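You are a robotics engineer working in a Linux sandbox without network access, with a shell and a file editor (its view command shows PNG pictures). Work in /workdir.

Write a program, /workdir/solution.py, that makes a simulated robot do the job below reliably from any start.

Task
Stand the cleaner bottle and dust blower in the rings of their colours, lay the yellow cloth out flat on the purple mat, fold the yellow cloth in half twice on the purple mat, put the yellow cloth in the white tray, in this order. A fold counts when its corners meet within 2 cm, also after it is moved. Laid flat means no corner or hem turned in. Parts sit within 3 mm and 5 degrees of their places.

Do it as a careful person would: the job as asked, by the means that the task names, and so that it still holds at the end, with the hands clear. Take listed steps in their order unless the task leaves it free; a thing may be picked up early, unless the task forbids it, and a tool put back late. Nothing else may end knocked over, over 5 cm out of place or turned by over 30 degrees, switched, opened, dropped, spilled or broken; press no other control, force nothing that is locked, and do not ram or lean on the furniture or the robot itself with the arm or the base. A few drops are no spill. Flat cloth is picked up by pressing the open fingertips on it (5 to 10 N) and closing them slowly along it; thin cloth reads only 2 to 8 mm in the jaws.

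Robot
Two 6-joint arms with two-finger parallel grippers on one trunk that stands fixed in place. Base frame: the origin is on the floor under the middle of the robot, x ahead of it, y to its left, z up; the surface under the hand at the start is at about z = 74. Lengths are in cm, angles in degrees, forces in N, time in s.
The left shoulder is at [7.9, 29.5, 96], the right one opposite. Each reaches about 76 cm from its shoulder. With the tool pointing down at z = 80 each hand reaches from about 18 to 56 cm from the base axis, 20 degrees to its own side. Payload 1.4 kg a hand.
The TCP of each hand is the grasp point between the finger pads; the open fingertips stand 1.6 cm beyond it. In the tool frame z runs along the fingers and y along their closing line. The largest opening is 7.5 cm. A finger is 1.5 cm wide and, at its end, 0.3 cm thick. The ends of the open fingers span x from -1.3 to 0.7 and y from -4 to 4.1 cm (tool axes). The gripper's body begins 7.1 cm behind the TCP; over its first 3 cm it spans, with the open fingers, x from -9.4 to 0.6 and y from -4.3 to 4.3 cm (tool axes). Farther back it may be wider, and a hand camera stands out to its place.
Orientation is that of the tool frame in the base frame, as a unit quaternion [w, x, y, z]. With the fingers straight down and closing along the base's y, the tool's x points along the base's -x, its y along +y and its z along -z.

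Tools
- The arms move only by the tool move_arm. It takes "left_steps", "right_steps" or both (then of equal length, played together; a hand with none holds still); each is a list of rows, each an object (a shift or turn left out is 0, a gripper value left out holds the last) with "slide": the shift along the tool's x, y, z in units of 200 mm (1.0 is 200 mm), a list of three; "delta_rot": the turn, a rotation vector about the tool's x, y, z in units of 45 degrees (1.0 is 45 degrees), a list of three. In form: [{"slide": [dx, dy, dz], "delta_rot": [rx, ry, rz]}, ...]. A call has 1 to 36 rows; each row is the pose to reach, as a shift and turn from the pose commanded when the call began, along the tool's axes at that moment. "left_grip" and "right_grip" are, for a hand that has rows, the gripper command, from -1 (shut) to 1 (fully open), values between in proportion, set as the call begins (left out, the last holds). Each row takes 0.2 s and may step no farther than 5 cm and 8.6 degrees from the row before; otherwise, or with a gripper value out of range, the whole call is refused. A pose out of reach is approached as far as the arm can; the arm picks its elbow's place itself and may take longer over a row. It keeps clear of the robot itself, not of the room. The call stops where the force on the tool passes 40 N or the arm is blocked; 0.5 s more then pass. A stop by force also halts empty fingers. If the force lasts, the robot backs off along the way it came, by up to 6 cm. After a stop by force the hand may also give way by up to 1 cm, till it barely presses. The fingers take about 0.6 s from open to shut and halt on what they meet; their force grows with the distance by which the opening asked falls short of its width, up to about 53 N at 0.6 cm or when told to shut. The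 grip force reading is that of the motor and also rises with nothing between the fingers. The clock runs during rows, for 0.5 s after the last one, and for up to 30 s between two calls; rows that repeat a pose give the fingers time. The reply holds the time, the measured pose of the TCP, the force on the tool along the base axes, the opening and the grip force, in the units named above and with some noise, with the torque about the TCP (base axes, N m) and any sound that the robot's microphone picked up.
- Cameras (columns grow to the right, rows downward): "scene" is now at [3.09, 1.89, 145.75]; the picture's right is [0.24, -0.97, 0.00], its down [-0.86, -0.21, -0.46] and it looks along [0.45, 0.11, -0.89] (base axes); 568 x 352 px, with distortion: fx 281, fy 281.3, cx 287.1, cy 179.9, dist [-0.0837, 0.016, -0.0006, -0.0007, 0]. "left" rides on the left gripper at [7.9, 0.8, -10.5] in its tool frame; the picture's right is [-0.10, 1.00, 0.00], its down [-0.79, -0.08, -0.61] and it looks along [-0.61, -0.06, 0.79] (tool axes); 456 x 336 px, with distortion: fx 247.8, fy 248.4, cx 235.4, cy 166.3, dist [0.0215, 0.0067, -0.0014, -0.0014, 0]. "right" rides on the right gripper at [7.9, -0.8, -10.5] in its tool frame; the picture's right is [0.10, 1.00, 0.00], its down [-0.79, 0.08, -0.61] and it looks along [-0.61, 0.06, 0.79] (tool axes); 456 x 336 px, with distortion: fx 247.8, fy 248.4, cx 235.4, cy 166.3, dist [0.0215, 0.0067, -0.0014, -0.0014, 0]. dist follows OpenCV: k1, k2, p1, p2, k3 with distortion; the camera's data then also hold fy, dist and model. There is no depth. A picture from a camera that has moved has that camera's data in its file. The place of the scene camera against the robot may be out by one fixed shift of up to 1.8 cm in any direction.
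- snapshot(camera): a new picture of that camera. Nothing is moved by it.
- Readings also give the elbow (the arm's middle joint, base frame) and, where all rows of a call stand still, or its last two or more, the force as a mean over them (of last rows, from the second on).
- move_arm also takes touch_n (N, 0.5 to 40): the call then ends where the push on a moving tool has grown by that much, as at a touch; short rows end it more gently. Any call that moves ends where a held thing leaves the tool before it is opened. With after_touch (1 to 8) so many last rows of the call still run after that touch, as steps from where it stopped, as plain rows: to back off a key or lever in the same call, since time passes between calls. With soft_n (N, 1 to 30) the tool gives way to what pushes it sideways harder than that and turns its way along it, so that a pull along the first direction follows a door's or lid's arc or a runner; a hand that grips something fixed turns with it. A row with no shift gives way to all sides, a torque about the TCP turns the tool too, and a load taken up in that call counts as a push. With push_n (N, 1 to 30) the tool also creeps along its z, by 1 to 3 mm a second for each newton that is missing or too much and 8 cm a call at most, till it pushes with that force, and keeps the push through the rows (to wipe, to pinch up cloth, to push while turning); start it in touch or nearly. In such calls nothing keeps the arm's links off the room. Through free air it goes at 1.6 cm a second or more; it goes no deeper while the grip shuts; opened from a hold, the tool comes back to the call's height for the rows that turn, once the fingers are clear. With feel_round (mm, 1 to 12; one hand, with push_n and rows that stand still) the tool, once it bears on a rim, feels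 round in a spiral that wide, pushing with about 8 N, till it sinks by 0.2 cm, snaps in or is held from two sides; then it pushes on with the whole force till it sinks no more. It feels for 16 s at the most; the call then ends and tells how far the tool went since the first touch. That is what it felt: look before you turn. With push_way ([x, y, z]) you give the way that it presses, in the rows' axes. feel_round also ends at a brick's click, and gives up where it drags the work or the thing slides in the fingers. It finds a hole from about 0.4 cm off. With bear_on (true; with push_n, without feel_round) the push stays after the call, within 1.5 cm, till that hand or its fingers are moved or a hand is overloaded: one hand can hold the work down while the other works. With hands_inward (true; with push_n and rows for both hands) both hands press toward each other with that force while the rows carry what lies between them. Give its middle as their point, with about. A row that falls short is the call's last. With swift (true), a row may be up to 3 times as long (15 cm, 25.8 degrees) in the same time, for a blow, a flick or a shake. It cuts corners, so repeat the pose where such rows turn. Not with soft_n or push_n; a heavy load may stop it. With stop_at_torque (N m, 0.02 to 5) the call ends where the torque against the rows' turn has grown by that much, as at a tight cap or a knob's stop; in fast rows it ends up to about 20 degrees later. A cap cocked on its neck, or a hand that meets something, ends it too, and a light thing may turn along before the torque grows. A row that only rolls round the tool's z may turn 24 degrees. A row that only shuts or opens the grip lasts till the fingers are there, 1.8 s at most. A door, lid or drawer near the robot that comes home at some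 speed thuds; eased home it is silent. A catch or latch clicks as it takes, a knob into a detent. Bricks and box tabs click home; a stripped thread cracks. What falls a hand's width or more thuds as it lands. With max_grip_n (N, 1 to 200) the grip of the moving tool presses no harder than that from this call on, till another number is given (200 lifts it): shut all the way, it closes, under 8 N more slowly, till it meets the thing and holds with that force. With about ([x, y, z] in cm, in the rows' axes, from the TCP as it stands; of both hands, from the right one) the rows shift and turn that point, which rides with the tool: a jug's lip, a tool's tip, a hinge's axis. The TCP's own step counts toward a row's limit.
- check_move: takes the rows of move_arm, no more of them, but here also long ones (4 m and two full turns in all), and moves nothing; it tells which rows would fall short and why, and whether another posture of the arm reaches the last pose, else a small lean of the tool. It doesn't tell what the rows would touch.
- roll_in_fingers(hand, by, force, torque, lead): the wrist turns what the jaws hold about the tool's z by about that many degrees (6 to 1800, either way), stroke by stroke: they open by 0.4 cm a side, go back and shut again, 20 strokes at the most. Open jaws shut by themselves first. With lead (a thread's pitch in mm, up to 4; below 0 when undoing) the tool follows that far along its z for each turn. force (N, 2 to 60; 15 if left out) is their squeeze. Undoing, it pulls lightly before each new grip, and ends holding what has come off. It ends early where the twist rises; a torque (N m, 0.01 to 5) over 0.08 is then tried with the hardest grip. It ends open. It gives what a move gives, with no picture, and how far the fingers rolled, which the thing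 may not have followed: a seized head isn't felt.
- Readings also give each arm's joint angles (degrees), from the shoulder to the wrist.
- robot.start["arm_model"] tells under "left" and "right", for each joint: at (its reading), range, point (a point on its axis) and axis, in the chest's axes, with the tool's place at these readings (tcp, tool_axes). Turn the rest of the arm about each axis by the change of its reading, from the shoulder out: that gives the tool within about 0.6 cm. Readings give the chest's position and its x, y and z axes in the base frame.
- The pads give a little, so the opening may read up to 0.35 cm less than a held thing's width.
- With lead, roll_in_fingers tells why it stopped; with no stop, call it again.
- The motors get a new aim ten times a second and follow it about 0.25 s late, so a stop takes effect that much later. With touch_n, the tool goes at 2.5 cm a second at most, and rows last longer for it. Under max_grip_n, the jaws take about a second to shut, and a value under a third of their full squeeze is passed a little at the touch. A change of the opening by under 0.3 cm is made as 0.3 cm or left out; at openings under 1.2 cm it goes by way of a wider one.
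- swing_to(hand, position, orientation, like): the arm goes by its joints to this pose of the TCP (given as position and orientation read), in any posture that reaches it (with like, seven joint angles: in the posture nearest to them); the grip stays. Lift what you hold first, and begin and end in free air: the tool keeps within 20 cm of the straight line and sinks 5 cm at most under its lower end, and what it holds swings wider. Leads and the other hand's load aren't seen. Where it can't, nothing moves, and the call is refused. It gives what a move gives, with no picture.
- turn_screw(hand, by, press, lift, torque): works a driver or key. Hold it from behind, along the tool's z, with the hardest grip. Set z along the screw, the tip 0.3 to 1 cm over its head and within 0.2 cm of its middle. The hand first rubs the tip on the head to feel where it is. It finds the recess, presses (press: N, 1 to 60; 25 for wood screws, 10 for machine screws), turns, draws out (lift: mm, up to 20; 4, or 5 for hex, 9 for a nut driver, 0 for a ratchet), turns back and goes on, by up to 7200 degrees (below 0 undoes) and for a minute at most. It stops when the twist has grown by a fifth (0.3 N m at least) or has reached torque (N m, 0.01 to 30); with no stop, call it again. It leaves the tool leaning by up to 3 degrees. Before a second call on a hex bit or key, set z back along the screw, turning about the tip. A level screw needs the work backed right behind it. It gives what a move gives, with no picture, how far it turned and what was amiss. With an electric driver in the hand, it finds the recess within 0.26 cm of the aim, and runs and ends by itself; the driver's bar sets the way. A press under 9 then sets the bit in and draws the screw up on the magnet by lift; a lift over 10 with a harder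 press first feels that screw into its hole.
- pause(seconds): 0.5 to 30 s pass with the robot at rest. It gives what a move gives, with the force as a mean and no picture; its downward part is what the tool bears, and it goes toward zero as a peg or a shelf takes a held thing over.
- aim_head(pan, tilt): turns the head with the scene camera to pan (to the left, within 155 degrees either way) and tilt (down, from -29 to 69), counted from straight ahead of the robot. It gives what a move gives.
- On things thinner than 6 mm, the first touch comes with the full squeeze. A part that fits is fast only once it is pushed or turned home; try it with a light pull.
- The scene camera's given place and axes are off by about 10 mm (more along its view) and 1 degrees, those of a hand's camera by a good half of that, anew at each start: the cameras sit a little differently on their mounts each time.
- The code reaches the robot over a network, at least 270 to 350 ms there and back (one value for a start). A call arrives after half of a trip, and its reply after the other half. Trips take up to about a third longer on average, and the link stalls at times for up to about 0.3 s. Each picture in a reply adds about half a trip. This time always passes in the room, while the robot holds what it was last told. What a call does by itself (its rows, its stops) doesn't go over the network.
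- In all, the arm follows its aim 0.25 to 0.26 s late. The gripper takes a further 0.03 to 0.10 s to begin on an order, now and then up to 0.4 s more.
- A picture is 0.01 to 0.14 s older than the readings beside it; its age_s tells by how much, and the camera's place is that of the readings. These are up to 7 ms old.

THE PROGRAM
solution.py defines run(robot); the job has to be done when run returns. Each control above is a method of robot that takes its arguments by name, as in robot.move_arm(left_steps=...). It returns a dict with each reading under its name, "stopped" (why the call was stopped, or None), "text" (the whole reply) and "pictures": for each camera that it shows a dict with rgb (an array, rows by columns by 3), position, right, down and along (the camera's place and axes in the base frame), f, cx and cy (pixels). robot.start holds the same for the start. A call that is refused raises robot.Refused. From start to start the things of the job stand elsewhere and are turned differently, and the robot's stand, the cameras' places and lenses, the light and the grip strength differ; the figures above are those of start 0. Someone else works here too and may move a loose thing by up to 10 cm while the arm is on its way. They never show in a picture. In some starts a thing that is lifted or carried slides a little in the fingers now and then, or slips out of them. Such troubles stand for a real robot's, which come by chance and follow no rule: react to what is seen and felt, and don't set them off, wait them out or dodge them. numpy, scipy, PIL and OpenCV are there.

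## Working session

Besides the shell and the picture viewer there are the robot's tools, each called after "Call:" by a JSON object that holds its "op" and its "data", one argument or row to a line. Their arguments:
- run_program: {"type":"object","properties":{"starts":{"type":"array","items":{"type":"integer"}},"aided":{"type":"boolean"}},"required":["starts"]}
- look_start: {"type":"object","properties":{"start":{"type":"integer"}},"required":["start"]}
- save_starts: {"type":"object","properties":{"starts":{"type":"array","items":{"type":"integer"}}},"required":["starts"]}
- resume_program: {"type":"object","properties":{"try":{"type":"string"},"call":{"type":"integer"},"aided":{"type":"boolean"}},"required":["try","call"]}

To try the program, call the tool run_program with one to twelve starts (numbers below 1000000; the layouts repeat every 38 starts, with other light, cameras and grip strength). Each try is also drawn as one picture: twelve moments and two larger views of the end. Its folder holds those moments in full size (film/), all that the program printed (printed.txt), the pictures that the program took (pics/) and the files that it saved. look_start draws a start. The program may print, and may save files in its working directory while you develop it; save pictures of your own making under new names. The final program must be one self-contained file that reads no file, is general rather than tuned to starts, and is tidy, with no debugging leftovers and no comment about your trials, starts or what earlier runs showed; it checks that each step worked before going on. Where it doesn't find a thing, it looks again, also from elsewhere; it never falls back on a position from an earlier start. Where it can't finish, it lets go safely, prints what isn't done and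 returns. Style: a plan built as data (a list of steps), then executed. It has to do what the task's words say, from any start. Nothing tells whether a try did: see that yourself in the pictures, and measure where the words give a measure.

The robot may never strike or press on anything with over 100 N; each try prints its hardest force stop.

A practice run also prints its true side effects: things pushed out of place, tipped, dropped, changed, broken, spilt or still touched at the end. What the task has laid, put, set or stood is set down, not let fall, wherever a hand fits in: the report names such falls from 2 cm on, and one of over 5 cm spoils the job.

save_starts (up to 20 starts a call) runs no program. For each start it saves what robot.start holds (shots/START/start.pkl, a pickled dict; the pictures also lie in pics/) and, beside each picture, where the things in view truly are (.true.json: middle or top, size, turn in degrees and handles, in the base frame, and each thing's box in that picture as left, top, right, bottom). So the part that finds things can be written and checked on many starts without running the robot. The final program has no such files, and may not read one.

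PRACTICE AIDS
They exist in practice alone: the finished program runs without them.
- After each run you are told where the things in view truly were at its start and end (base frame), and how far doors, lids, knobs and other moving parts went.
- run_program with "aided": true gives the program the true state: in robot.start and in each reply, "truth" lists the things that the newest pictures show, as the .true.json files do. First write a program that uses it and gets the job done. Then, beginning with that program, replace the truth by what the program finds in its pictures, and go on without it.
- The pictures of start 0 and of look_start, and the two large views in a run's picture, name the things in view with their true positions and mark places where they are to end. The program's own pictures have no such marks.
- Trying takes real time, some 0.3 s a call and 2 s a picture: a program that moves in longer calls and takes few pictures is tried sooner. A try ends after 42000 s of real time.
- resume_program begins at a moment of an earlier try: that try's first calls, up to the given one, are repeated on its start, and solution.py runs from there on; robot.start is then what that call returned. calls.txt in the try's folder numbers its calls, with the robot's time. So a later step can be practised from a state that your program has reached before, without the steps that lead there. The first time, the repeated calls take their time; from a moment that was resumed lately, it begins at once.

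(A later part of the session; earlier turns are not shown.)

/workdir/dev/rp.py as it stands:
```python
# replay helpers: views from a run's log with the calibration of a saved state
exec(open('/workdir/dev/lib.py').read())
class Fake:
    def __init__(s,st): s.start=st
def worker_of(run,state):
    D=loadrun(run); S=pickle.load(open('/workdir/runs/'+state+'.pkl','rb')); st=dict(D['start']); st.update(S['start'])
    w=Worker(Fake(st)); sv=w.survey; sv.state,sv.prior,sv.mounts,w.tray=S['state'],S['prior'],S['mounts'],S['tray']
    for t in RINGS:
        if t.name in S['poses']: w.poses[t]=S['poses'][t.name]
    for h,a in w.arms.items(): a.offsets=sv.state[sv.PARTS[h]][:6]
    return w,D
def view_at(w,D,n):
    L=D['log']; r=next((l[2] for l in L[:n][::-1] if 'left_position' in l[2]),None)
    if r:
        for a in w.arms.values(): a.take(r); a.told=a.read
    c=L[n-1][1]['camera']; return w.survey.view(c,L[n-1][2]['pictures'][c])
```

```bash
cd /workdir && for s in 13 8; do echo "=== $s"; grep -n -v -i "sight\|lower\|stands" runs/108_start$s/dbg.txt | cut -c1-220 | tail -70; done
```

```text
=== 13
8:[95] -- trail () t=175
9:[100]   <hold_diagonal> t=197 open 0.36 top 4.5 (42.4 -33.7 0.1) (42.6 -1.0 0.1) (50.9 7.3 0.1) (37.6 -10.2 0.1) sides [32.7 11.8 22.1 24. ]
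10:[110]    pinched right [51.1 -0.1] yaw 83 lean 24 gap 0.23
11:[110] -- trail () t=223
12:[115]   <hold_diagonal> t=243 open 0.39 top 4.6 (34.9 14.9 1.2) (50.3 2.7 0.1) (48.6 -32.6 3.1) (41.7 -11.6 0.2) sides [19.6 35.5 22.2 27.4]
13:[123]    pinched left [36.3  6.8] yaw -69 lean 8 gap 0.23
14:[123] -- lay_triangle () t=264
15:[130]   <open_out> t=285 open 0.44 top 4.0 (28.5 25.3 2.1) (44.1 9.6 0.3) (30.9 -22.8 1.8) (51.9 0.3 0.1) sides [22.2 35.  31.3 34.2]
16:[138]    pinched left [47.6 -3.7] yaw -4 lean 8 gap 0.23
17:[138] -- lay (1, 27.60) t=306
18:[144]    slide left [57. 13.] by [2.5 2. ] right [ 56. -15.] by [ 2.5 -2. ]
19:[153]   <survey_bench> t=341 open 0.73 top 3.5 (30.2 20.3 0.7) (36.1 -2.7 0.1) (57.8 -12.0 0.8) (61.4 22.5 0.1) sides [23.8 23.6 34.7 31.3]
20:[153]    flat? False share 0.73 ang [132.  75. 118.  83.] tipsides [30.7 34.2 31.5 22.8] sides [29.7 35.  34.9 23.7] ragged 3.1 blunt [3.2 0.1 2.3 0.8] dents [3.  1.1 1.8 0. ] mid [43.5  2.3] yaw -5
21:[153]    hems 2.0:[ 59. -16.]-[61. 18.] 2.2:[61. 18.]-[30. 16.] 7.7:[61. 18.]-[28. 12.]
22:[163]    pinched right [ 56.8 -12.9] yaw -92 lean 20 gap 0.23 left [58.7 16. ] yaw 36 lean 16 gap 0.23
23:[163] -- lay (1, 27.16) t=362
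24:[169]    slide left [57. 13.] by [2.5 2. ] right [ 56. -14.] by [ 2.5 -2. ]
25:[176]   <survey_bench> t=394 open 0.82 top 3.5 (29.7 19.7 0.9) (30.5 -10.8 0.1) (59.1 -12.3 0.2) (61.2 22.2 0.1) sides [30.5 28.6 34.6 31.6]
26:[176]    flat? False share 0.82 ang [128.  65. 105.  97.] tipsides [30.2 33.4 32.5 30.2] sides [30.6 33.1 35.1 29.9] ragged 2.8 blunt [1.4 1.3 1.8 1.6] dents [2.2 1.  0.4 0. ] mid [43.5  1.1] yaw -1
27:[182]    slide left [31. 13.] by [-3.1  2.9] right [ 57. -14.] by [ 2.6 -2.1]
28:[189] -- stretch [3, 1] done t=419
29:[191]   <survey_bench> t=425 open 0.82 top 2.4 (26.5 22.1 0.4) (29.8 -10.4 0.1) (59.4 -9.7 0.8) (58.0 23.0 0.1) sides [32.7 29.6 32.7 31.5]
30:[191]    flat? False share 0.83 ang [134.  63. 107. 112.] tipsides [31.3 32.4 32.7 31.2] sides [31.2 30.3 34.8 32.8] ragged 3.1 blunt [1.8 0.6 0.6 1.6] dents [2.4 1.2 0.4 0. ] mid [41.7  2.2] yaw 5
31:[197]    slide left [27. 15.] by [-1.5  1.6] right [ 58. -12.] by [ 2.1 -1.7]
32:[202] -- stretch [3, 1] done t=447
33:[204]   <survey_bench> t=452 open 0.81 top 2.3 (25.0 23.8 0.8) (28.7 -9.4 0.1) (59.6 -8.1 0.7) (56.6 23.9 0.1) sides [33.4 30.9 32.1 31.6]
34:[204]    flat? False share 0.82 ang [127.  56. 104. 109.] tipsides [32.  31.9 32.6 32.1] sides [31.3 29.8 34.3 32.6] ragged 2.8 blunt [1.5 0.6 0.3 1.1] dents [2.2 1.3 1.  0. ] mid [40.7  3.3] yaw 6
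35:[210]    slide left [55. 17.] by [3.3 2.6] right [ 58. -10.] by [ 2.6 -1.7]
36:[216] -- stretch [2, 1] done t=476
37:[218]   <survey_bench> t=480 open 0.88 top 2.3 (27.6 23.5 1.0) (29.4 -10.2 0.1) (61.8 -8.7 1.1) (59.6 25.5 0.1) sides [33.8 32.5 34.3 32.1]
38:[218]    flat? False share 0.88 ang [115.  48. 105. 104.] tipsides [32.9 34.  32.8 32.9] sides [32.7 32.2 35.6 32.4] ragged 2.8 blunt [1.3 0.5 0.7 1.3] dents [2.1 1.3 0.8 0. ] mid [43.2  3.3] yaw 5
39:[224]    slide left [58. 19.] by [1.4 1.1] right [ 31. -12.] by [-2.  -2.1]
40:[230] -- stretch [2, 0] done t=504
41:[232]   <survey_bench> t=509 open 0.94 top 2.2 (27.5 22.8 1.7) (27.7 -11.7 0.1) (62.0 -9.4 0.9) (60.7 25.9 0.1) sides [34.5 34.4 35.3 33.4]
42:[232]    flat? False share 0.95 ang [106.  97. 106.  82.] tipsides [34.2 34.6 33.2 34.1] sides [34.4 35.7 35.3 32.6] ragged 1.9 blunt [0.5 0.2 1.  0.8] dents [0.1 0.2 1.2 0. ] mid [43.8  2.5] yaw 2
43:[238]    slide left [59. 19.] by [0.6 0.5] right [30. 17.] by [-2.4  1.5]
44:[244] -- stretch [2, 3] done t=536
45:[247]   <survey_bench> t=546 open 0.96 top 1.5 (26.1 24.7 0.3) (27.3 -10.4 0.1) (61.9 -9.3 0.9) (60.3 26.0 0.1) sides [35.1 34.6 35.3 34.2]
46:[247]    flat? False share 0.96 ang [107.  95. 109.  90.] tipsides [34.6 34.9 34.1 34.7] sides [34.9 35.3 35.1 33.6] ragged 1.5 blunt [0.6 0.2 0.5 0.3] dents [0.1 0.2 1.1 0. ] mid [43.4  3.2] yaw 3
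47:[253]    slide left [58. 20.] by [1.  0.5] right [ 29. -13.] by [-0.8 -1. ]
48:[260] -- stretch [2, 0] done t=571
49:[262]   <survey_bench> t=575 open 0.96 top 1.5 (26.4 24.5 0.1) (26.8 -10.6 0.1) (61.9 -9.5 0.4) (61.1 26.0 0.1) sides [35.1 35.1 35.5 34.7]
50:[262]    flat? False share 0.97 ang [104. 100. 104.  95.] tipsides [34.8 35.  34.3 34.7] sides [34.9 35.9 35.2 33.6] ragged 1.3 blunt [0.3 0.1 0.5 0.3] dents [0.  0.2 1.  0. ] mid [43.7  3.1] yaw 1
51:[268]    slide left [59. 19.] by [0.5 0.4] right [29. 18.] by [-1.4  1. ]
52:[273]    margin right 0.0 at [28.11 23.99 80.98]
53:[274] -- stretch [2, 3] done t=602
54:[277]   <survey_bench> t=612 open 0.97 top 1.5 (26.6 25.8 0.4) (26.5 -9.5 0.1) (61.6 -9.5 0.2) (61.2 26.0 0.1) sides [35.3 35.1 35.5 34.6]
55:[277]    flat? False share 0.98 ang [104. 102. 107.  90.] tipsides [34.8 34.9 34.4 34.7] sides [35.2 35.7 35.3 33.6] ragged 1.6 blunt [0.4 0.2 0.5 0.2] dents [0.  0.1 1.1 0. ] mid [43.6  3.6] yaw 0
56:[283]    slide left [29. 19.] by [-1.   0.7] right [ 28. -12.] by [-0.7 -0.6]
57:[291] -- stretch [3, 0] done t=638
58:[293]   <survey_bench> t=642 open 0.95 top 1.5 (25.8 25.8 0.3) (26.0 -9.5 0.1) (61.0 -9.0 0.3) (60.1 26.2 0.1) sides [35.3 35.  35.2 34.3]
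59:[293]    flat? False share 0.97 ang [102. 102. 107.  99.] tipsides [34.8 34.6 34.1 34.8] sides [35.3 35.1 34.6 34. ] ragged 1.1 blunt [0.3 0.1 0.4 0.3] dents [0.2 0.  0.9 0. ] mid [43.   4.1] yaw 1
60:[293]    hems 0.0:[60. 22.]-[26. 21.] 0.0:[26. 21.]-[ 26. -14.] 0.0:[ 26. -14.]-[ 61. -13.]
61:[303]    pinched left [28.1 18.6] yaw -49 lean 8 gap 0.26 right [ 28.7 -11.1] yaw 47 lean 8 gap 0.26
62:[303] -- lay (-1, 28.47) t=664
63:[309]    slide left [33. 14.] by [-2.5  2. ] right [ 33. -13.] by [-2.5 -2. ]
64:[318]   <survey_bench> t=705 open 0.85 top 3.2 (29.3 22.0 0.5) (28.6 -13.0 0.1) (63.6 -10.8 0.3) (61.7 17.7 0.2) sides [35.  35.1 28.6 32.7]
65:[318]    flat? False share 0.86 ang [106. 101.  92. 108.] tipsides [34.7 28.9 32.  34.8] sides [35.5 30.  30.9 34.7] ragged 1.9 blunt [1.1 0.4 0.1 0.1] dents [0.  1.1 1.8 0. ] mid [45.3 -0.5] yaw 2
66:[324]    slide left [60. 12.] by [3.3 4. ] right [ 62. -13.] by [ 1.1 -3.3]
67:[331] -- stretch [2, 1] done t=732
68:[333]   <survey_bench> t=736 open 0.91 top 2.2 (29.3 22.0 0.7) (29.4 -12.9 0.1) (64.8 -12.4 0.1) (62.5 20.3 0.1) sides [34.9 35.4 32.8 33.2]
69:[333]    flat? False share 0.91 ang [106. 107.  68. 107.] tipsides [34.6 33.1 34.  34.6] sides [35.4 31.6 33.7 34.1] ragged 2.2 blunt [0.6 0.5 0.7 0.4] dents [0.  0.8 2.1 0. ] mid [46.3 -0.7] yaw 2
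70:[339]    slide left [62. 15.] by [1.5 1.8] right [ 62. -15.] by [ 0.9 -1.1]
71:[344] -- stretch [2, 1] done t=759
72:[346]   <survey_bench> t=764 open 0.93 top 1.6 (30.0 21.5 0.6) (30.5 -13.4 0.1) (66.0 -12.4 0.1) (64.0 20.3 0.1) sides [34.9 35.5 32.8 34. ]
73:[346]    flat? False share 0.94 ang [106. 108.  87. 106.] tipsides [34.6 33.5 34.6 34.8] sides [35.3 32.7 34.6 34.4] ragged 1.7 blunt [0.6 0.5 0.8 0.4] dents [0.  0.5 1.7 0. ] mid [47.4 -0.7] yaw 2
74:[352]    slide left [32. 15.] by [-0.6  0.7] right [ 64. -15.] by [ 0.9 -1.3]
75:[360] -- stretch [3, 1] done t=791
76:[362]   <survey_bench> t=796 open 0.91 top 2.2 (30.2 21.4 0.7) (32.0 -13.1 0.1) (67.2 -12.9 0.1) (64.0 20.3 0.1) sides [34.6 35.2 33.4 33.8]
77:[372] == END t=827
=== 8
7:[122]    pinched right [ 32.4 -26.6] yaw 144 lean 20 gap 0.29
8:[122] -- trail () t=210
9:[127]   <hold_diagonal> t=232 open 0.34 top 5.0 (46.6 -28.7 0.1) (44.3 -4.4 0.1) (38.2 7.5 0.1) (47.9 -18.5 0.1) sides [24.4 13.4 27.8 10.3]
10:[138]    pinched right [39.6  0.7] yaw 110 lean 8 gap 0.18
11:[138] -- trail () t=254
12:[143]   <hold_diagonal> t=275 open 0.37 top 3.5 (31.2 13.8 0.1) (36.5 -3.0 0.1) (47.5 -32.7 2.5) (42.8 -3.2 0.2) sides [17.6 31.8 30.  20.5]
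13:[151]    pinched left [33.2  6.4] yaw -65 lean 8 gap 0.27
14:[151] -- lay_triangle () t=291
15:[158]   <open_out> t=310 open 0.49 top 2.9 (30.0 25.7 1.6) (52.5 0.9 0.7) (29.9 -23.1 1.5) (51.5 3.0 0.1) sides [33.5 33.  34.  31.3]
16:[172]    pinched left [48.  -3.1] yaw -7 lean 8 gap 0.29
17:[172] -- lay (1, 27.60) t=340
18:[178]    slide left [57. 14.] by [2.5 2. ] right [ 56. -14.] by [ 2.5 -2. ]
19:[186]   <survey_bench> t=373 open 0.95 top 2.1 (26.6 21.6 0.5) (28.8 -12.4 0.1) (60.7 -14.0 0.1) (60.3 21.2 0.1) sides [34.1 31.9 35.2 33.7]
20:[186]    flat? False share 0.96 ang [108. 104. 109.  95.] tipsides [32.5 34.6 33.3 34.5] sides [34.4 35.9 35.2 34.1] ragged 1.6 blunt [1.9 0.8 0.6 1.2] dents [0.  0.  0.7 0. ] mid [43.  -0.4] yaw 1
21:[193]    slide left [58. 15.] by [1.8 0.8] right [ 30. -15.] by [-2.3 -1. ]
22:[199] -- stretch [2, 0] done t=398
23:[201]   <survey_bench> t=403 open 0.94 top 1.5 (27.0 21.3 0.1) (27.2 -13.1 0.1) (59.0 -13.9 0.1) (62.1 20.6 0.1) sides [34.4 31.8 34.6 35.1]
24:[201]    flat? False share 0.94 ang [ 89. 104. 109.  97.] tipsides [32.4 34.  34.8 34.5] sides [32.6 35.2 35.3 34.5] ragged 0.9 blunt [0.5 0.3 0.6 0.3] dents [0.1 0.5 0.  0.3] mid [43.2 -0.1] yaw -4
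25:[207]    slide left [ 29. -15.] by [-1.  -0.8] right [ 57. -15.] by [ 2.7 -1.7]
26:[211] -- stretch [0, 1] done t=426
27:[214]   <survey_bench> t=435 open 0.97 top 1.4 (27.0 21.2 0.1) (29.1 -13.1 0.1) (61.5 -14.3 0.1) (62.0 20.5 0.1) sides [34.4 32.4 34.8 35. ]
28:[214]    flat? False share 0.97 ang [102. 102. 109.  97.] tipsides [33.1 34.3 34.4 34.9] sides [34.7 35.2 34.8 35.2] ragged 1.7 blunt [2.  0.2 0.3 0.5] dents [0.  0.6 0.  0. ] mid [43.7 -0.4] yaw -1
29:[223] -- smooth 0 done t=452
30:[225]   <survey_bench> t=455 open 0.96 top 1.3 (27.0 21.1 0.1) (28.9 -13.0 0.1) (61.3 -14.3 0.1) (62.0 20.5 0.1) sides [34.2 32.4 34.8 35. ]
31:[225]    flat? False share 0.97 ang [100. 101. 110.  96.] tipsides [33.2 34.3 34.6 34.5] sides [34.4 35.2 35.  35.2] ragged 1.6 blunt [1.7 0.3 0.3 0.5] dents [0.  0.6 0.  0. ] mid [43.7 -0.4] yaw -1
32:[231]    slide left [ 30. -15.] by [-1.7 -1.1] right [ 59. -16.] by [ 1.2 -1. ]
33:[237] -- stretch [0, 1] done t=479
34:[240]   <survey_bench> t=489 open 0.96 top 1.2 (27.0 20.4 0.1) (30.3 -13.2 0.1) (62.4 -14.5 0.1) (61.8 20.4 0.1) sides [33.8 32.1 34.9 34.8]
35:[240]    flat? False share 0.97 ang [118. 102. 110.  99.] tipsides [32.5 34.6 34.3 34.5] sides [35.2 35.2 34.8 35.2] ragged 2.2 blunt [2.8 0.2 0.2 0.5] dents [0.  0.4 0.  0. ] mid [44.1 -0.9] yaw 0
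36:[247]    slide left [59. 15.] by [1.1 0.8] right [ 31. -16.] by [-2.5 -1.2]
37:[253] -- stretch [2, 0] done t=513
38:[255]   <survey_bench> t=518 open 0.94 top 1.3 (27.5 20.0 0.1) (28.7 -13.7 0.1) (60.7 -14.6 0.1) (62.7 20.1 0.1) sides [33.7 32.  34.7 35.1]
39:[255]    flat? False share 0.95 ang [ 96. 103. 112.  96.] tipsides [32.8 34.3 34.6 34.1] sides [33.2 35.3 35.2 34.4] ragged 1.1 blunt [1.1 0.2 0.7 0.2] dents [0.  0.5 0.  0. ] mid [44.2 -1. ] yaw -3
40:[262]    slide left [29. 14.] by [-0.9  1. ] right [ 59. -16.] by [ 2.1 -1.4]
41:[267] -- stretch [3, 1] done t=541
42:[269]   <survey_bench> t=546 open 0.97 top 1.7 (27.3 20.5 0.1) (29.3 -14.3 0.1) (62.9 -15.1 0.1) (62.4 19.9 0.1) sides [34.9 33.6 35.  35.2]
43:[269]    flat? False share 0.98 ang [116. 101. 108.  93.] tipsides [33.1 34.5 35.  35.1] sides [34.8 35.1 35.2 35.2] ragged 1.5 blunt [1.9 0.2 0.2 0.2] dents [0.  0.5 0.  0. ] mid [44.8 -1.3] yaw 1
44:[276]    slide left [29. 15.] by [-0.4  0.3] right [ 32. -17.] by [-2.4 -0.7]
45:[283] -- stretch [3, 0] done t=572
46:[285]   <survey_bench> t=576 open 0.98 top 1.4 (27.0 20.3 0.1) (27.1 -14.8 0.1) (60.1 -16.9 0.1) (61.9 18.4 0.1) sides [35.1 33.  35.3 35. ]
47:[285]    flat? False share 0.99 ang [ 93. 103. 110.  93.] tipsides [33.2 34.9 34.8 35.5] sides [34.6 35.5 35.2 35.7] ragged 1.5 blunt [1.4 0.4 0.4 0.2] dents [0. 0. 0. 0.] mid [43.4 -2.4] yaw -3
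48:[291]    slide left [60. 13.] by [0.7 2.2] right [29. 14.] by [-0.6  2. ]
49:[297] -- stretch [2, 3] done t=601
50:[300]   <survey_bench> t=611 open 0.99 top 1.5 (27.7 22.6 0.1) (26.1 -12.5 0.2) (59.9 -15.3 0.1) (62.8 19.8 0.1) sides [35.1 33.9 35.2 35.3]
51:[300]    flat? False share 1.00 ang [121. 102. 110.  99.] tipsides [33.3 34.7 34.8 35.1] sides [34.6 35.7 35.9 35.5] ragged 1.4 blunt [1.8 0.4 0.6 0.4] dents [0.  0.2 0.1 0. ] mid [43.5 -0.5] yaw -5
52:[300]    hems 0.0:[62. 16.]-[28. 18.] 0.0:[ 60. -19.]-[62. 16.] 0.7:[28. 18.]-[ 27. -17.]
53:[310]    pinched right [ 57.7 -16.1] yaw -46 lean 24 gap 0.23 left [59.5 13.6] yaw 39 lean 24 gap 0.12
54:[310] -- lay (1, 28.50) t=632
55:[311]    STOPPED stopped in row 3 (left hand): the held thing left the tool; the commanded pose is now the measured one
56:[311]   !! SETBACK the yellow cloth did not come along carry<carry_pair<lay<g
57:[311] -- put_down () t=634
58:[320]   <survey_bench> t=651 open 0.86 top 3.4 (29.4 22.9 0.1) (26.6 -12.5 0.1) (53.4 -14.4 0.1) (64.3 16.9 0.1) sides [35.5 26.8 33.1 35.4]
59:[320]    flat? False share 0.87 ang [110.  96. 106. 101.] tipsides [26.5 32.7 35.  35.1] sides [26.5 34.4 37.4 36.2] ragged 1.1 blunt [1.1 0.3 1.9 0.9] dents [0.  1.1 0.  0. ] mid [43.1 -0.4] yaw -13
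60:[326]    slide left [ 29. -15.] by [-2.9  1.6] right [ 52. -15.] by [ 6.4 -1.8]
61:[333] -- stretch [0, 1] done t=679
62:[336]   <survey_bench> t=688 open 0.93 top 2.8 (29.5 23.1 0.1) (24.4 -11.4 0.1) (59.6 -15.3 0.1) (64.3 16.9 0.1) sides [34.9 35.5 32.5 35.4]
63:[336]    flat? False share 0.94 ang [106.  98. 106.  99.] tipsides [35.  32.2 34.8 34.6] sides [34.3 34.3 35.  35.2] ragged 2.3 blunt [0.8 0.5 0.8 0.4] dents [0.  3.2 0.  0. ] mid [43.6 -0.4] yaw -9
64:[342]    slide left [61. 11.] by [1. 3.] right [ 58. -16.] by [ 0.5 -0.9]
65:[350] -- stretch [2, 1] done t=715
66:[352]   <survey_bench> t=719 open 0.96 top 2.2 (30.5 24.1 0.1) (25.4 -10.7 0.1) (60.3 -14.9 0.1) (65.2 18.8 0.1) sides [35.2 35.2 34.  35.1]
67:[352]    flat? False share 0.97 ang [106. 104. 108.  99.] tipsides [34.8 33.5 34.8 35. ] sides [33.6 35.4 35.3 35.2] ragged 1.8 blunt [0.7 0.4 0.5 0.5] dents [0.  2.3 0.  0. ] mid [44.4  0.4] yaw -9
68:[358]    slide left [62. 13.] by [0.8 1.3] right [ 59. -16.] by [ 0.7 -1.3]
69:[364] -- stretch [2, 1] done t=742
70:[366]   <survey_bench> t=747 open 0.96 top 2.2 (31.4 24.4 0.1) (26.3 -10.6 0.1) (61.1 -15.0 0.1) (66.2 18.5 0.1) sides [35.3 35.1 33.8 35.3]
71:[366]    flat? False share 0.97 ang [106. 104. 110. 100.] tipsides [34.6 33.7 35.  34.9] sides [33.5 35.5 35.1 35.3] ragged 1.9 blunt [0.6 0.4 0.6 0.5] dents [0.  2.2 0.  0. ] mid [45.3  0.6] yaw -9
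72:[376]    pinched left [62.9 13.4] yaw 37 lean 38 gap 0.26 right [ 59.  -15.4] yaw -38 lean 31 gap 0.20
73:[381]    slide left [61. 12.] by [2.8 1.6] right [ 58. -14.] by [ 2.2 -2.3]
74:[386] -- lift_hem [2, 1] done t=785
75:[388]   <survey_bench> t=789 open 0.89 top 1.6 (34.0 24.9 0.1) (28.0 -10.2 0.1) (60.9 -15.6 0.1) (65.5 16.3 0.1) sides [35.5 33.4 32.2 32.6]
76:[398] == END t=816
```

```bash
cd /workdir && python dev/tv.py x.85 c6 mark w24 108_start13 survey_bench && cp view/a.png view/b.png && python dev/tv.py x.85 c6 mark w24 108_start8 survey_bench
```

```text
(no output)
```

View /workdir/view/b.png

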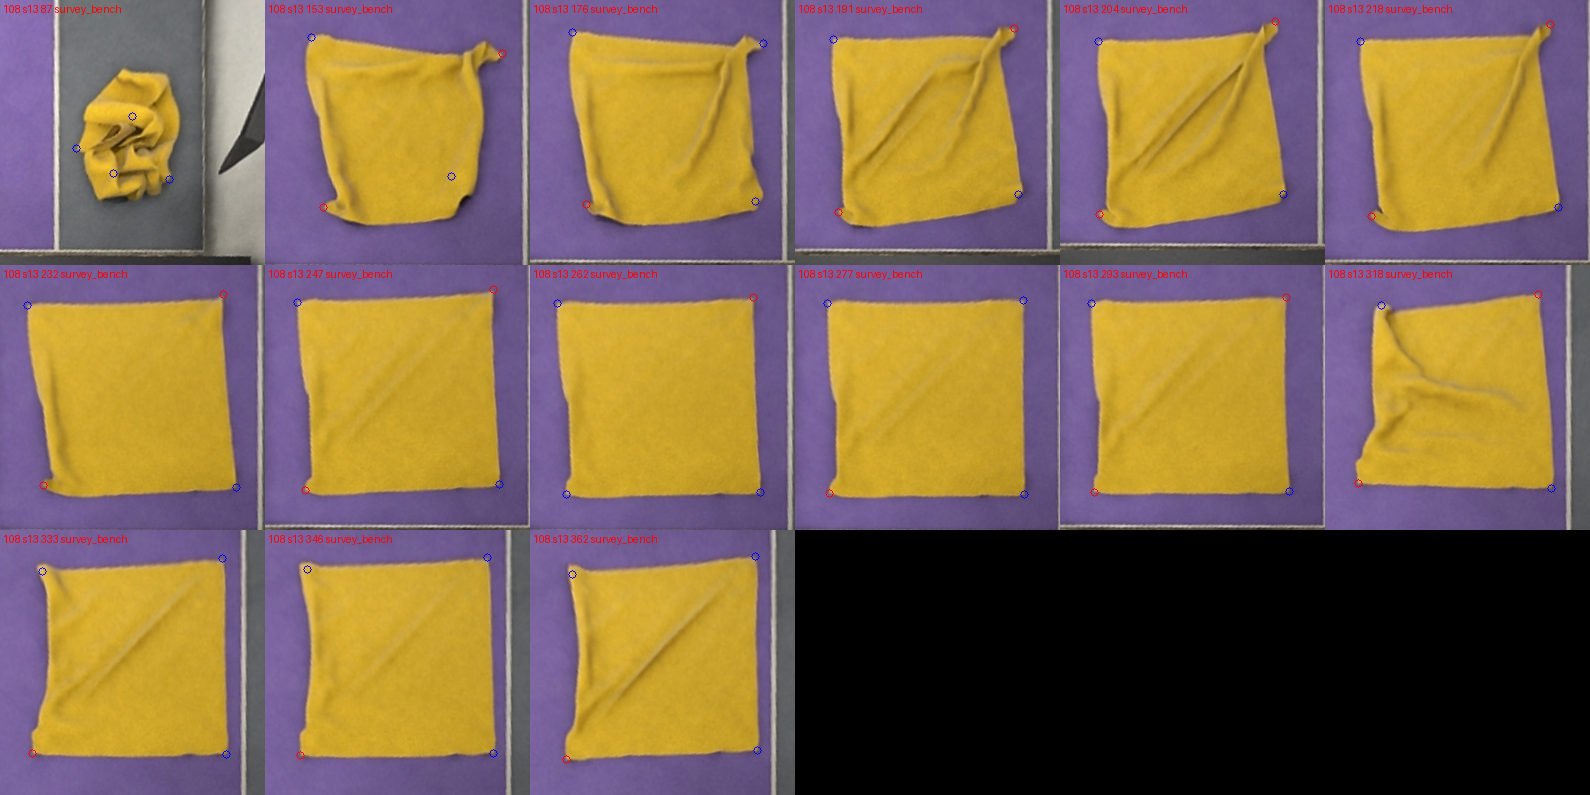

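View /workdir/view/a.png

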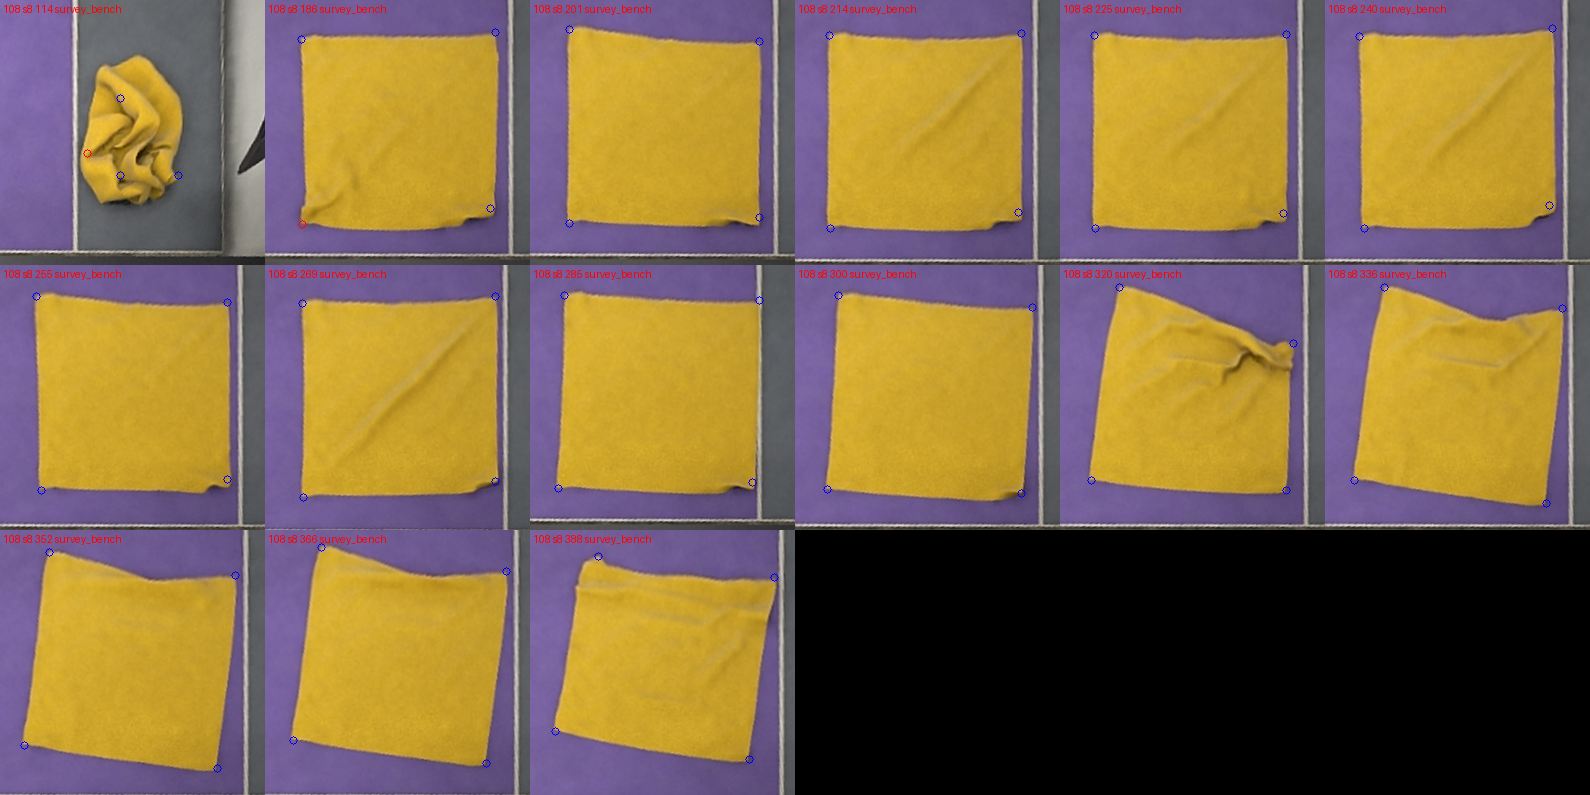

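```bash
cd /workdir && python dev/tv.py x.7 c8 mark w24 108_start9 108_start27 survey_bench && cp view/a.png view/b.png && python dev/tv.py x.7 c8 mark w24 108_start17 108_start2 survey_bench && cp view/a.png view/c.png && python dev/tv.py x.7 c8 mark w24 108_start5 108_start3 survey_bench; for s in 9 27 17 2 5 3; do echo "== $s"; grep -E "^\[[0-9]+\] (--|==|  !!)" runs/108_start$s/dbg.txt | sed -n '/stood dust/,$p' | cut -c1-70 | tr '\n' ';' | sed 's/ t=[0-9]*//g; s/ done//g; s/-- //g'; echo; done
```

```text
== 9
[84] == stood dust blower;[86] open_out (0);[94] trail ();[110] trail ();[126] trail ();[134]   !! SETBACK no corner of the yellow cloth is to be found hold_d;[134] put_down ();[138] open_out (1);[146] trail ();[162] trail ();[175] lay_triangle ();[190] lay (1, 27.60);[218] stretch [3, 1];[230] lay (1, 28.50);[255] stretch [3, 1];[267] lay (1, 28.50);[295] stretch [3, 1];[310] stretch [2, 1];[321] smooth 0;[335] stretch [2, 1];[367] lift_hem [2, 1];[383] stretch [3, 1];[398] stretch [2, 3];[415] stretch [2, 3];[428] == END;
== 27
[84] == stood dust blower;[86] open_out (0);[94] trail ();[110] trail ();[123] lay_triangle ();[145] lay (1, 27.60);[172] stretch [3, 1];[184] lay (1, 28.33);[215] lay (1, 28.50);[241] stretch [3, 1];[253] lay (1, 28.50);[280] stretch [2, 3];[295] stretch [2, 3];[307] smooth 0;[322] stretch [3, 1];[336] stretch [2, 1];[351] stretch [2, 1];[381] lift_hem [3, 0];[396] stretch [3, 1];[408] == END;
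== 17
[84] == stood dust blower;[86] open_out (0);[94] trail ();[110] trail ();[126] trail ();[139] lay_triangle ();[154] lay (1, 27.60);[177] lay (1, 27.19);[200] lay (1, 25.72);[224] lay (1, 28.50);[247] lay (1, 28.50);[270] lay (1, 28.50);[293] lay (1, 28.50);[315] smooth 2;[344] lift_hem [2, 1];[356] lay (1, 28.50);[379] lay (1, 28.50);[402] lay (1, 28.50);[425] lay (1, 28.50);[456] lay (1, 28.50);[469] == END;
== 2
[85] == stood dust blower;[87] open_out (0);[89]   !! SETBACK the yellow cloth is not where it was seen extreme<pi;[89] put_down ();[93] open_out (1);[95]   !! SETBACK the yellow cloth is not where it was seen extreme<pi;[95] put_down ();[99] open_out (2);[107] trail ();[117]   !! SETBACK the yellow cloth is not where it was seen extreme<p;[117] put_down ();[121] open_out (3);[123]   !! SETBACK the yellow cloth is not where it was seen extreme<p;[123] put_down ();[127] open_out (4);[129]   !! SETBACK the yellow cloth is not where it was seen extreme<p;[129] put_down ();[133] open_out (5);[141] trail ();[151]   !! SETBACK the yellow cloth is not where it was seen extreme<p;[151] put_down ();[155] open_out (6);[163] trail ();[173]   !! SETBACK the yellow cloth is not where it was seen extreme<p;[173] put_down ();[177] open_out (7);[179]   !! SETBACK the yellow cloth is not where it was seen extreme<p;[179] put_down ();[183] open_out (8);[185]   !! SETBACK the yellow cloth is not where it was seen extreme<p;[185] put_down ();[189] open_out (9);[197] trail ();[207]   !! SETBACK the yellow cloth is not where it was seen extreme<p;[207] put_down ();[211] open_out (10);[219] trail ();[229]   !! SETBACK the yellow cloth is not where it was seen extreme<p;[229] put_down ();[233] open_out (11);[241] trail ();[251]   !! SETBACK the yellow cloth is not where it was seen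 extreme<p;[251] put_down ();[255] open_out (12);[257]   !! SETBACK the yellow cloth is not where it was seen extreme<p;[257] put_down ();[261] open_out (13);[278]   !! SETBACK the fingers came up empty pinch<g<pinch_tips<pinch_;[278] put_down ();[282] == END;
== 5
[87] == stood dust blower;[89] open_out (0);[97] trail ();[113] trail ();[126] lay_triangle ();[141] lay (1, 27.60);[166] stretch [2, 3];[178] smooth 0;[180] == FLAT open 1.00 top 1.9 (61.4 -16.2 1.9) (62.1 18.;[191] == END;
== 3
[111] == stood dust blower;[113] open_out (0);[121] trail ();[137] trail ();[153] trail ();[166] lay_triangle ();[181] lay (1, 27.60);[203] lay (1, 28.50);[226] smooth 3;[240] stretch [2, 0];[253] stretch [0, 1];[269] stretch [3, 1];[284] stretch [2, 0];[298] stretch [3, 1];[314] stretch [3, 0];[319]   !! SETBACK the yellow cloth is not where it was seen extreme<p;[319] put_down ();[336] lay (-1, 28.30);[364] stretch [3, 1];[380] stretch [2, 0];[382] == FLAT open 0.98 top 2.7 (65.3 -15.0 0.3) (30.1 -18;[393] == END;
```

View /workdir/view/b.png

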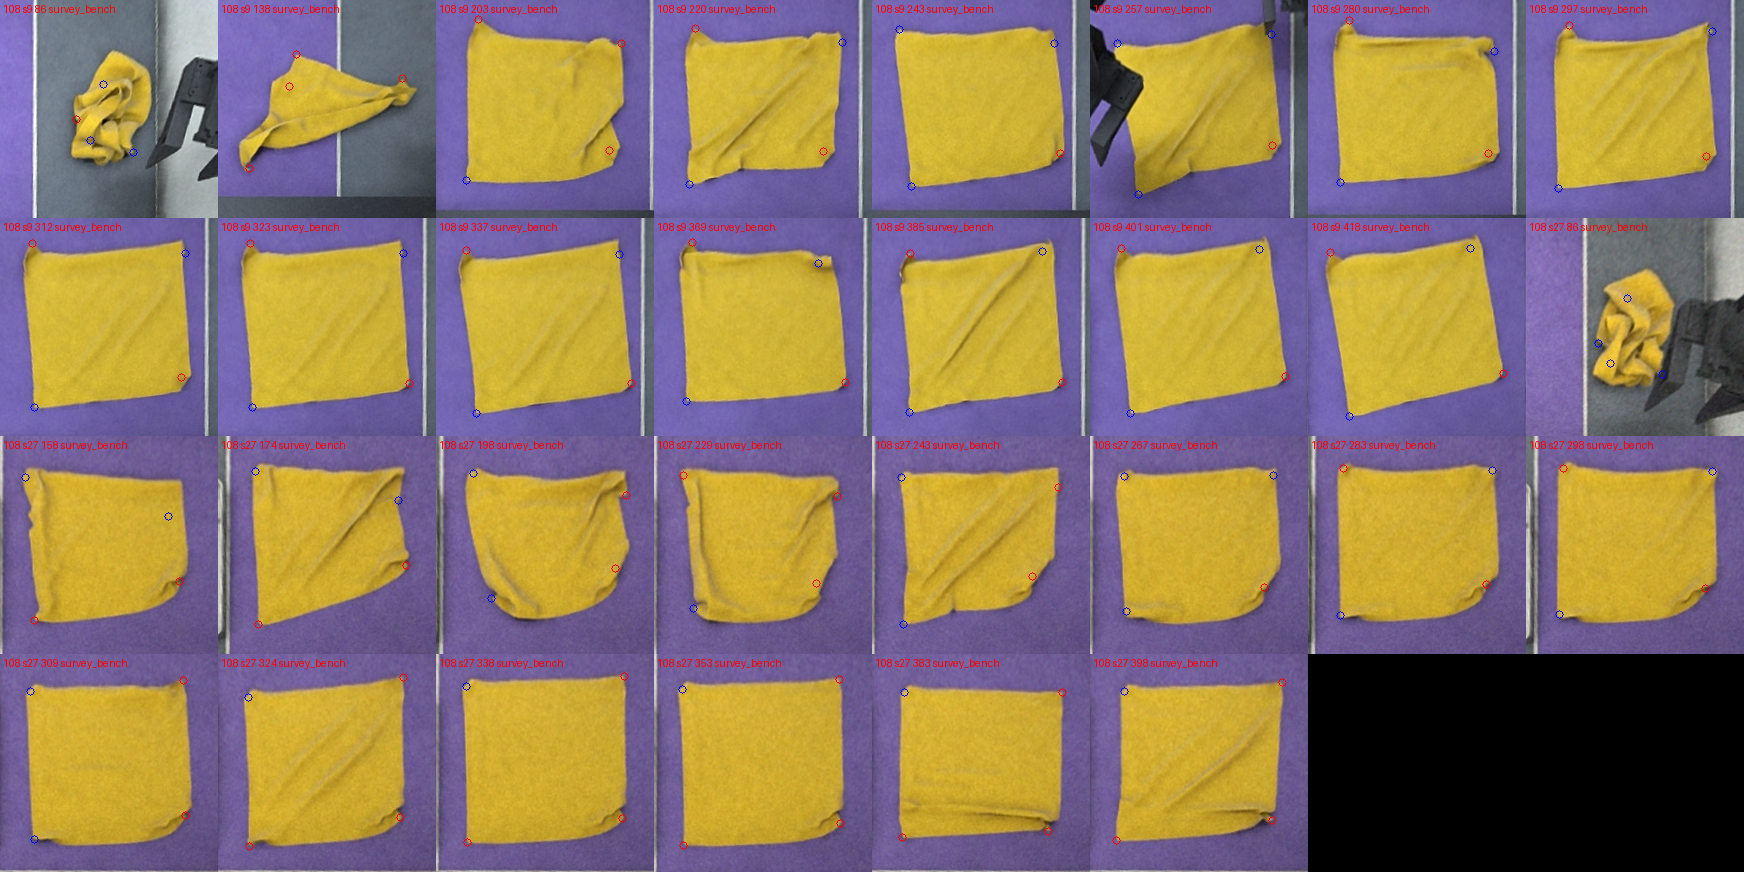

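View /workdir/view/c.png

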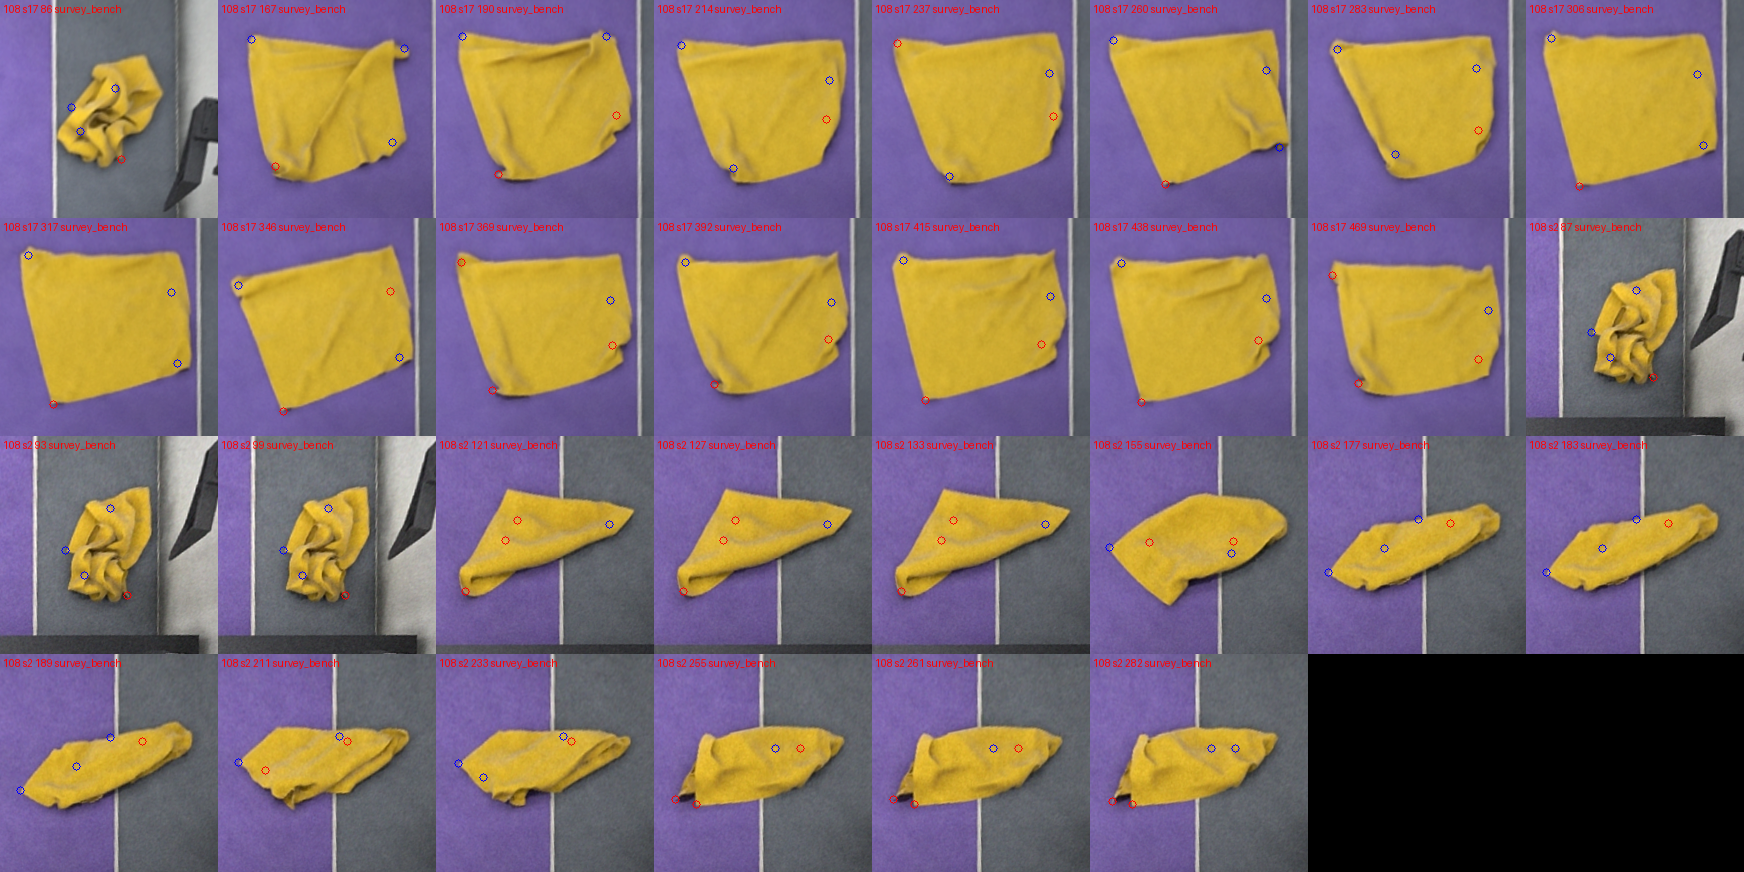

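View /workdir/view/a.png

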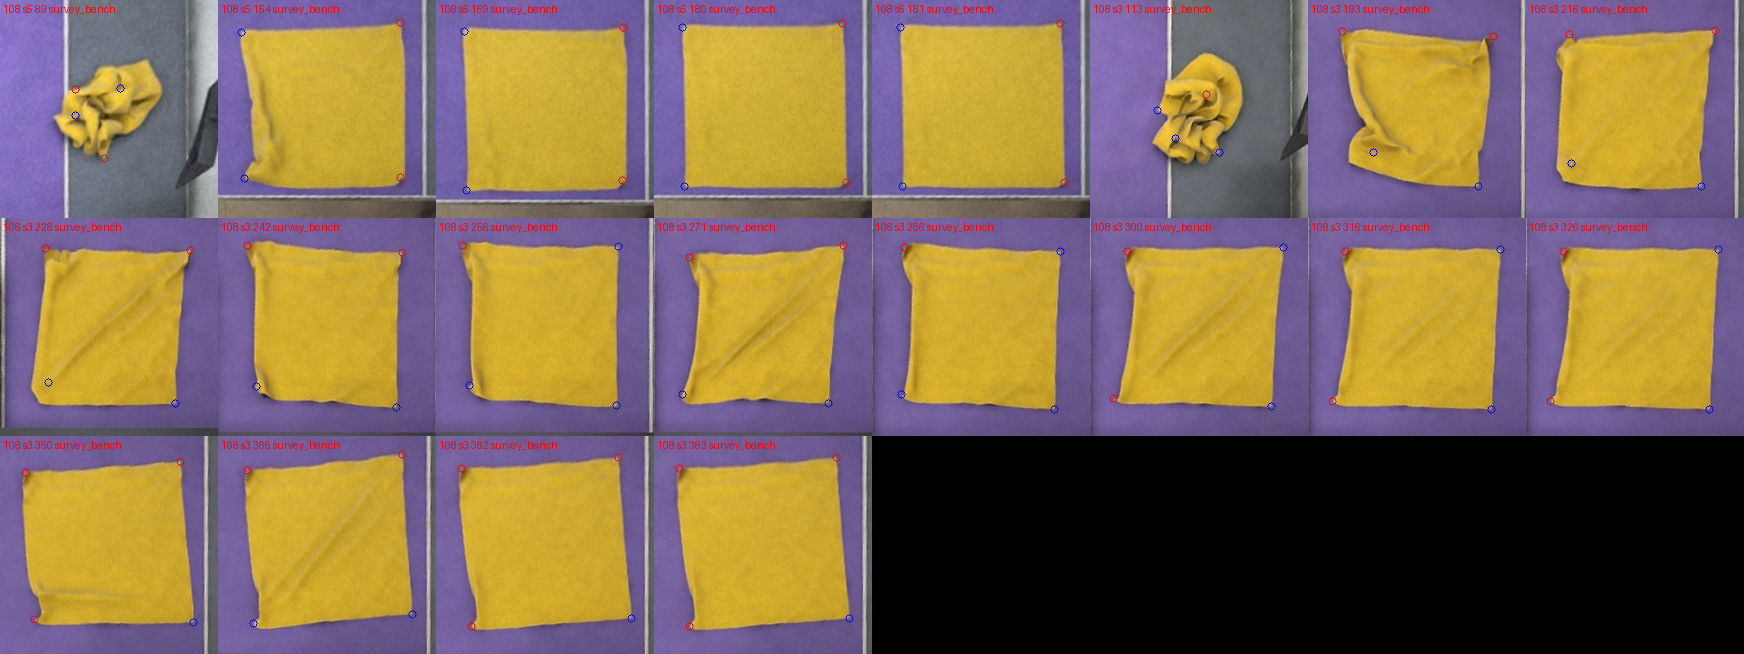

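```bash
cd /workdir && grep -l swift dev/*.py; for i in $(seq 1 69); do f=dev/e$i.py; [ -f $f ] && echo "e$i: $(grep -oE "^def [a-z_0-9]+" $f | cut -c5- | grep -v -E "^(go|run)$" | tr '\n' ' ') $(grep -m2 -E '^\s*(#|""")' $f | cut -c1-130 | tr '\n' ' ')"; done
```

```text
dev/q.py
e1:          # touch the table 
e2: cloth  
e3: truth  
e4:  
e5:  
e6:  
e7:  
e8:  
e9:  
e10:  
e11:  
e12: fold_test  
e13: exp_lay fold_test  
e14:  
e15:  
e16:  
e17:  
e18:  
e19:  
e20:  
e21:  
e22:  
e23:  
e30: _saved  
e31: edge_pinch  
e32:  
e33:  
e34:  
e35:  
e36:  
e37:  
e38:  
e39:  
e40:  
e41:  
e42:  
e43:  
e44:  
e45: eye  
e46: relay  
e47:  
e48:  
e49:  
e50:  
e51: _carry _press  
e52:  
e53: match  
e54:  
e55:  
e56:  
e57:  
e58: lay_backward  
e59:  
e60:  
e61:  
e62:  
e63:  
e64:  
e65:  
e66:  
e67:  
e68:  
e69:  
```

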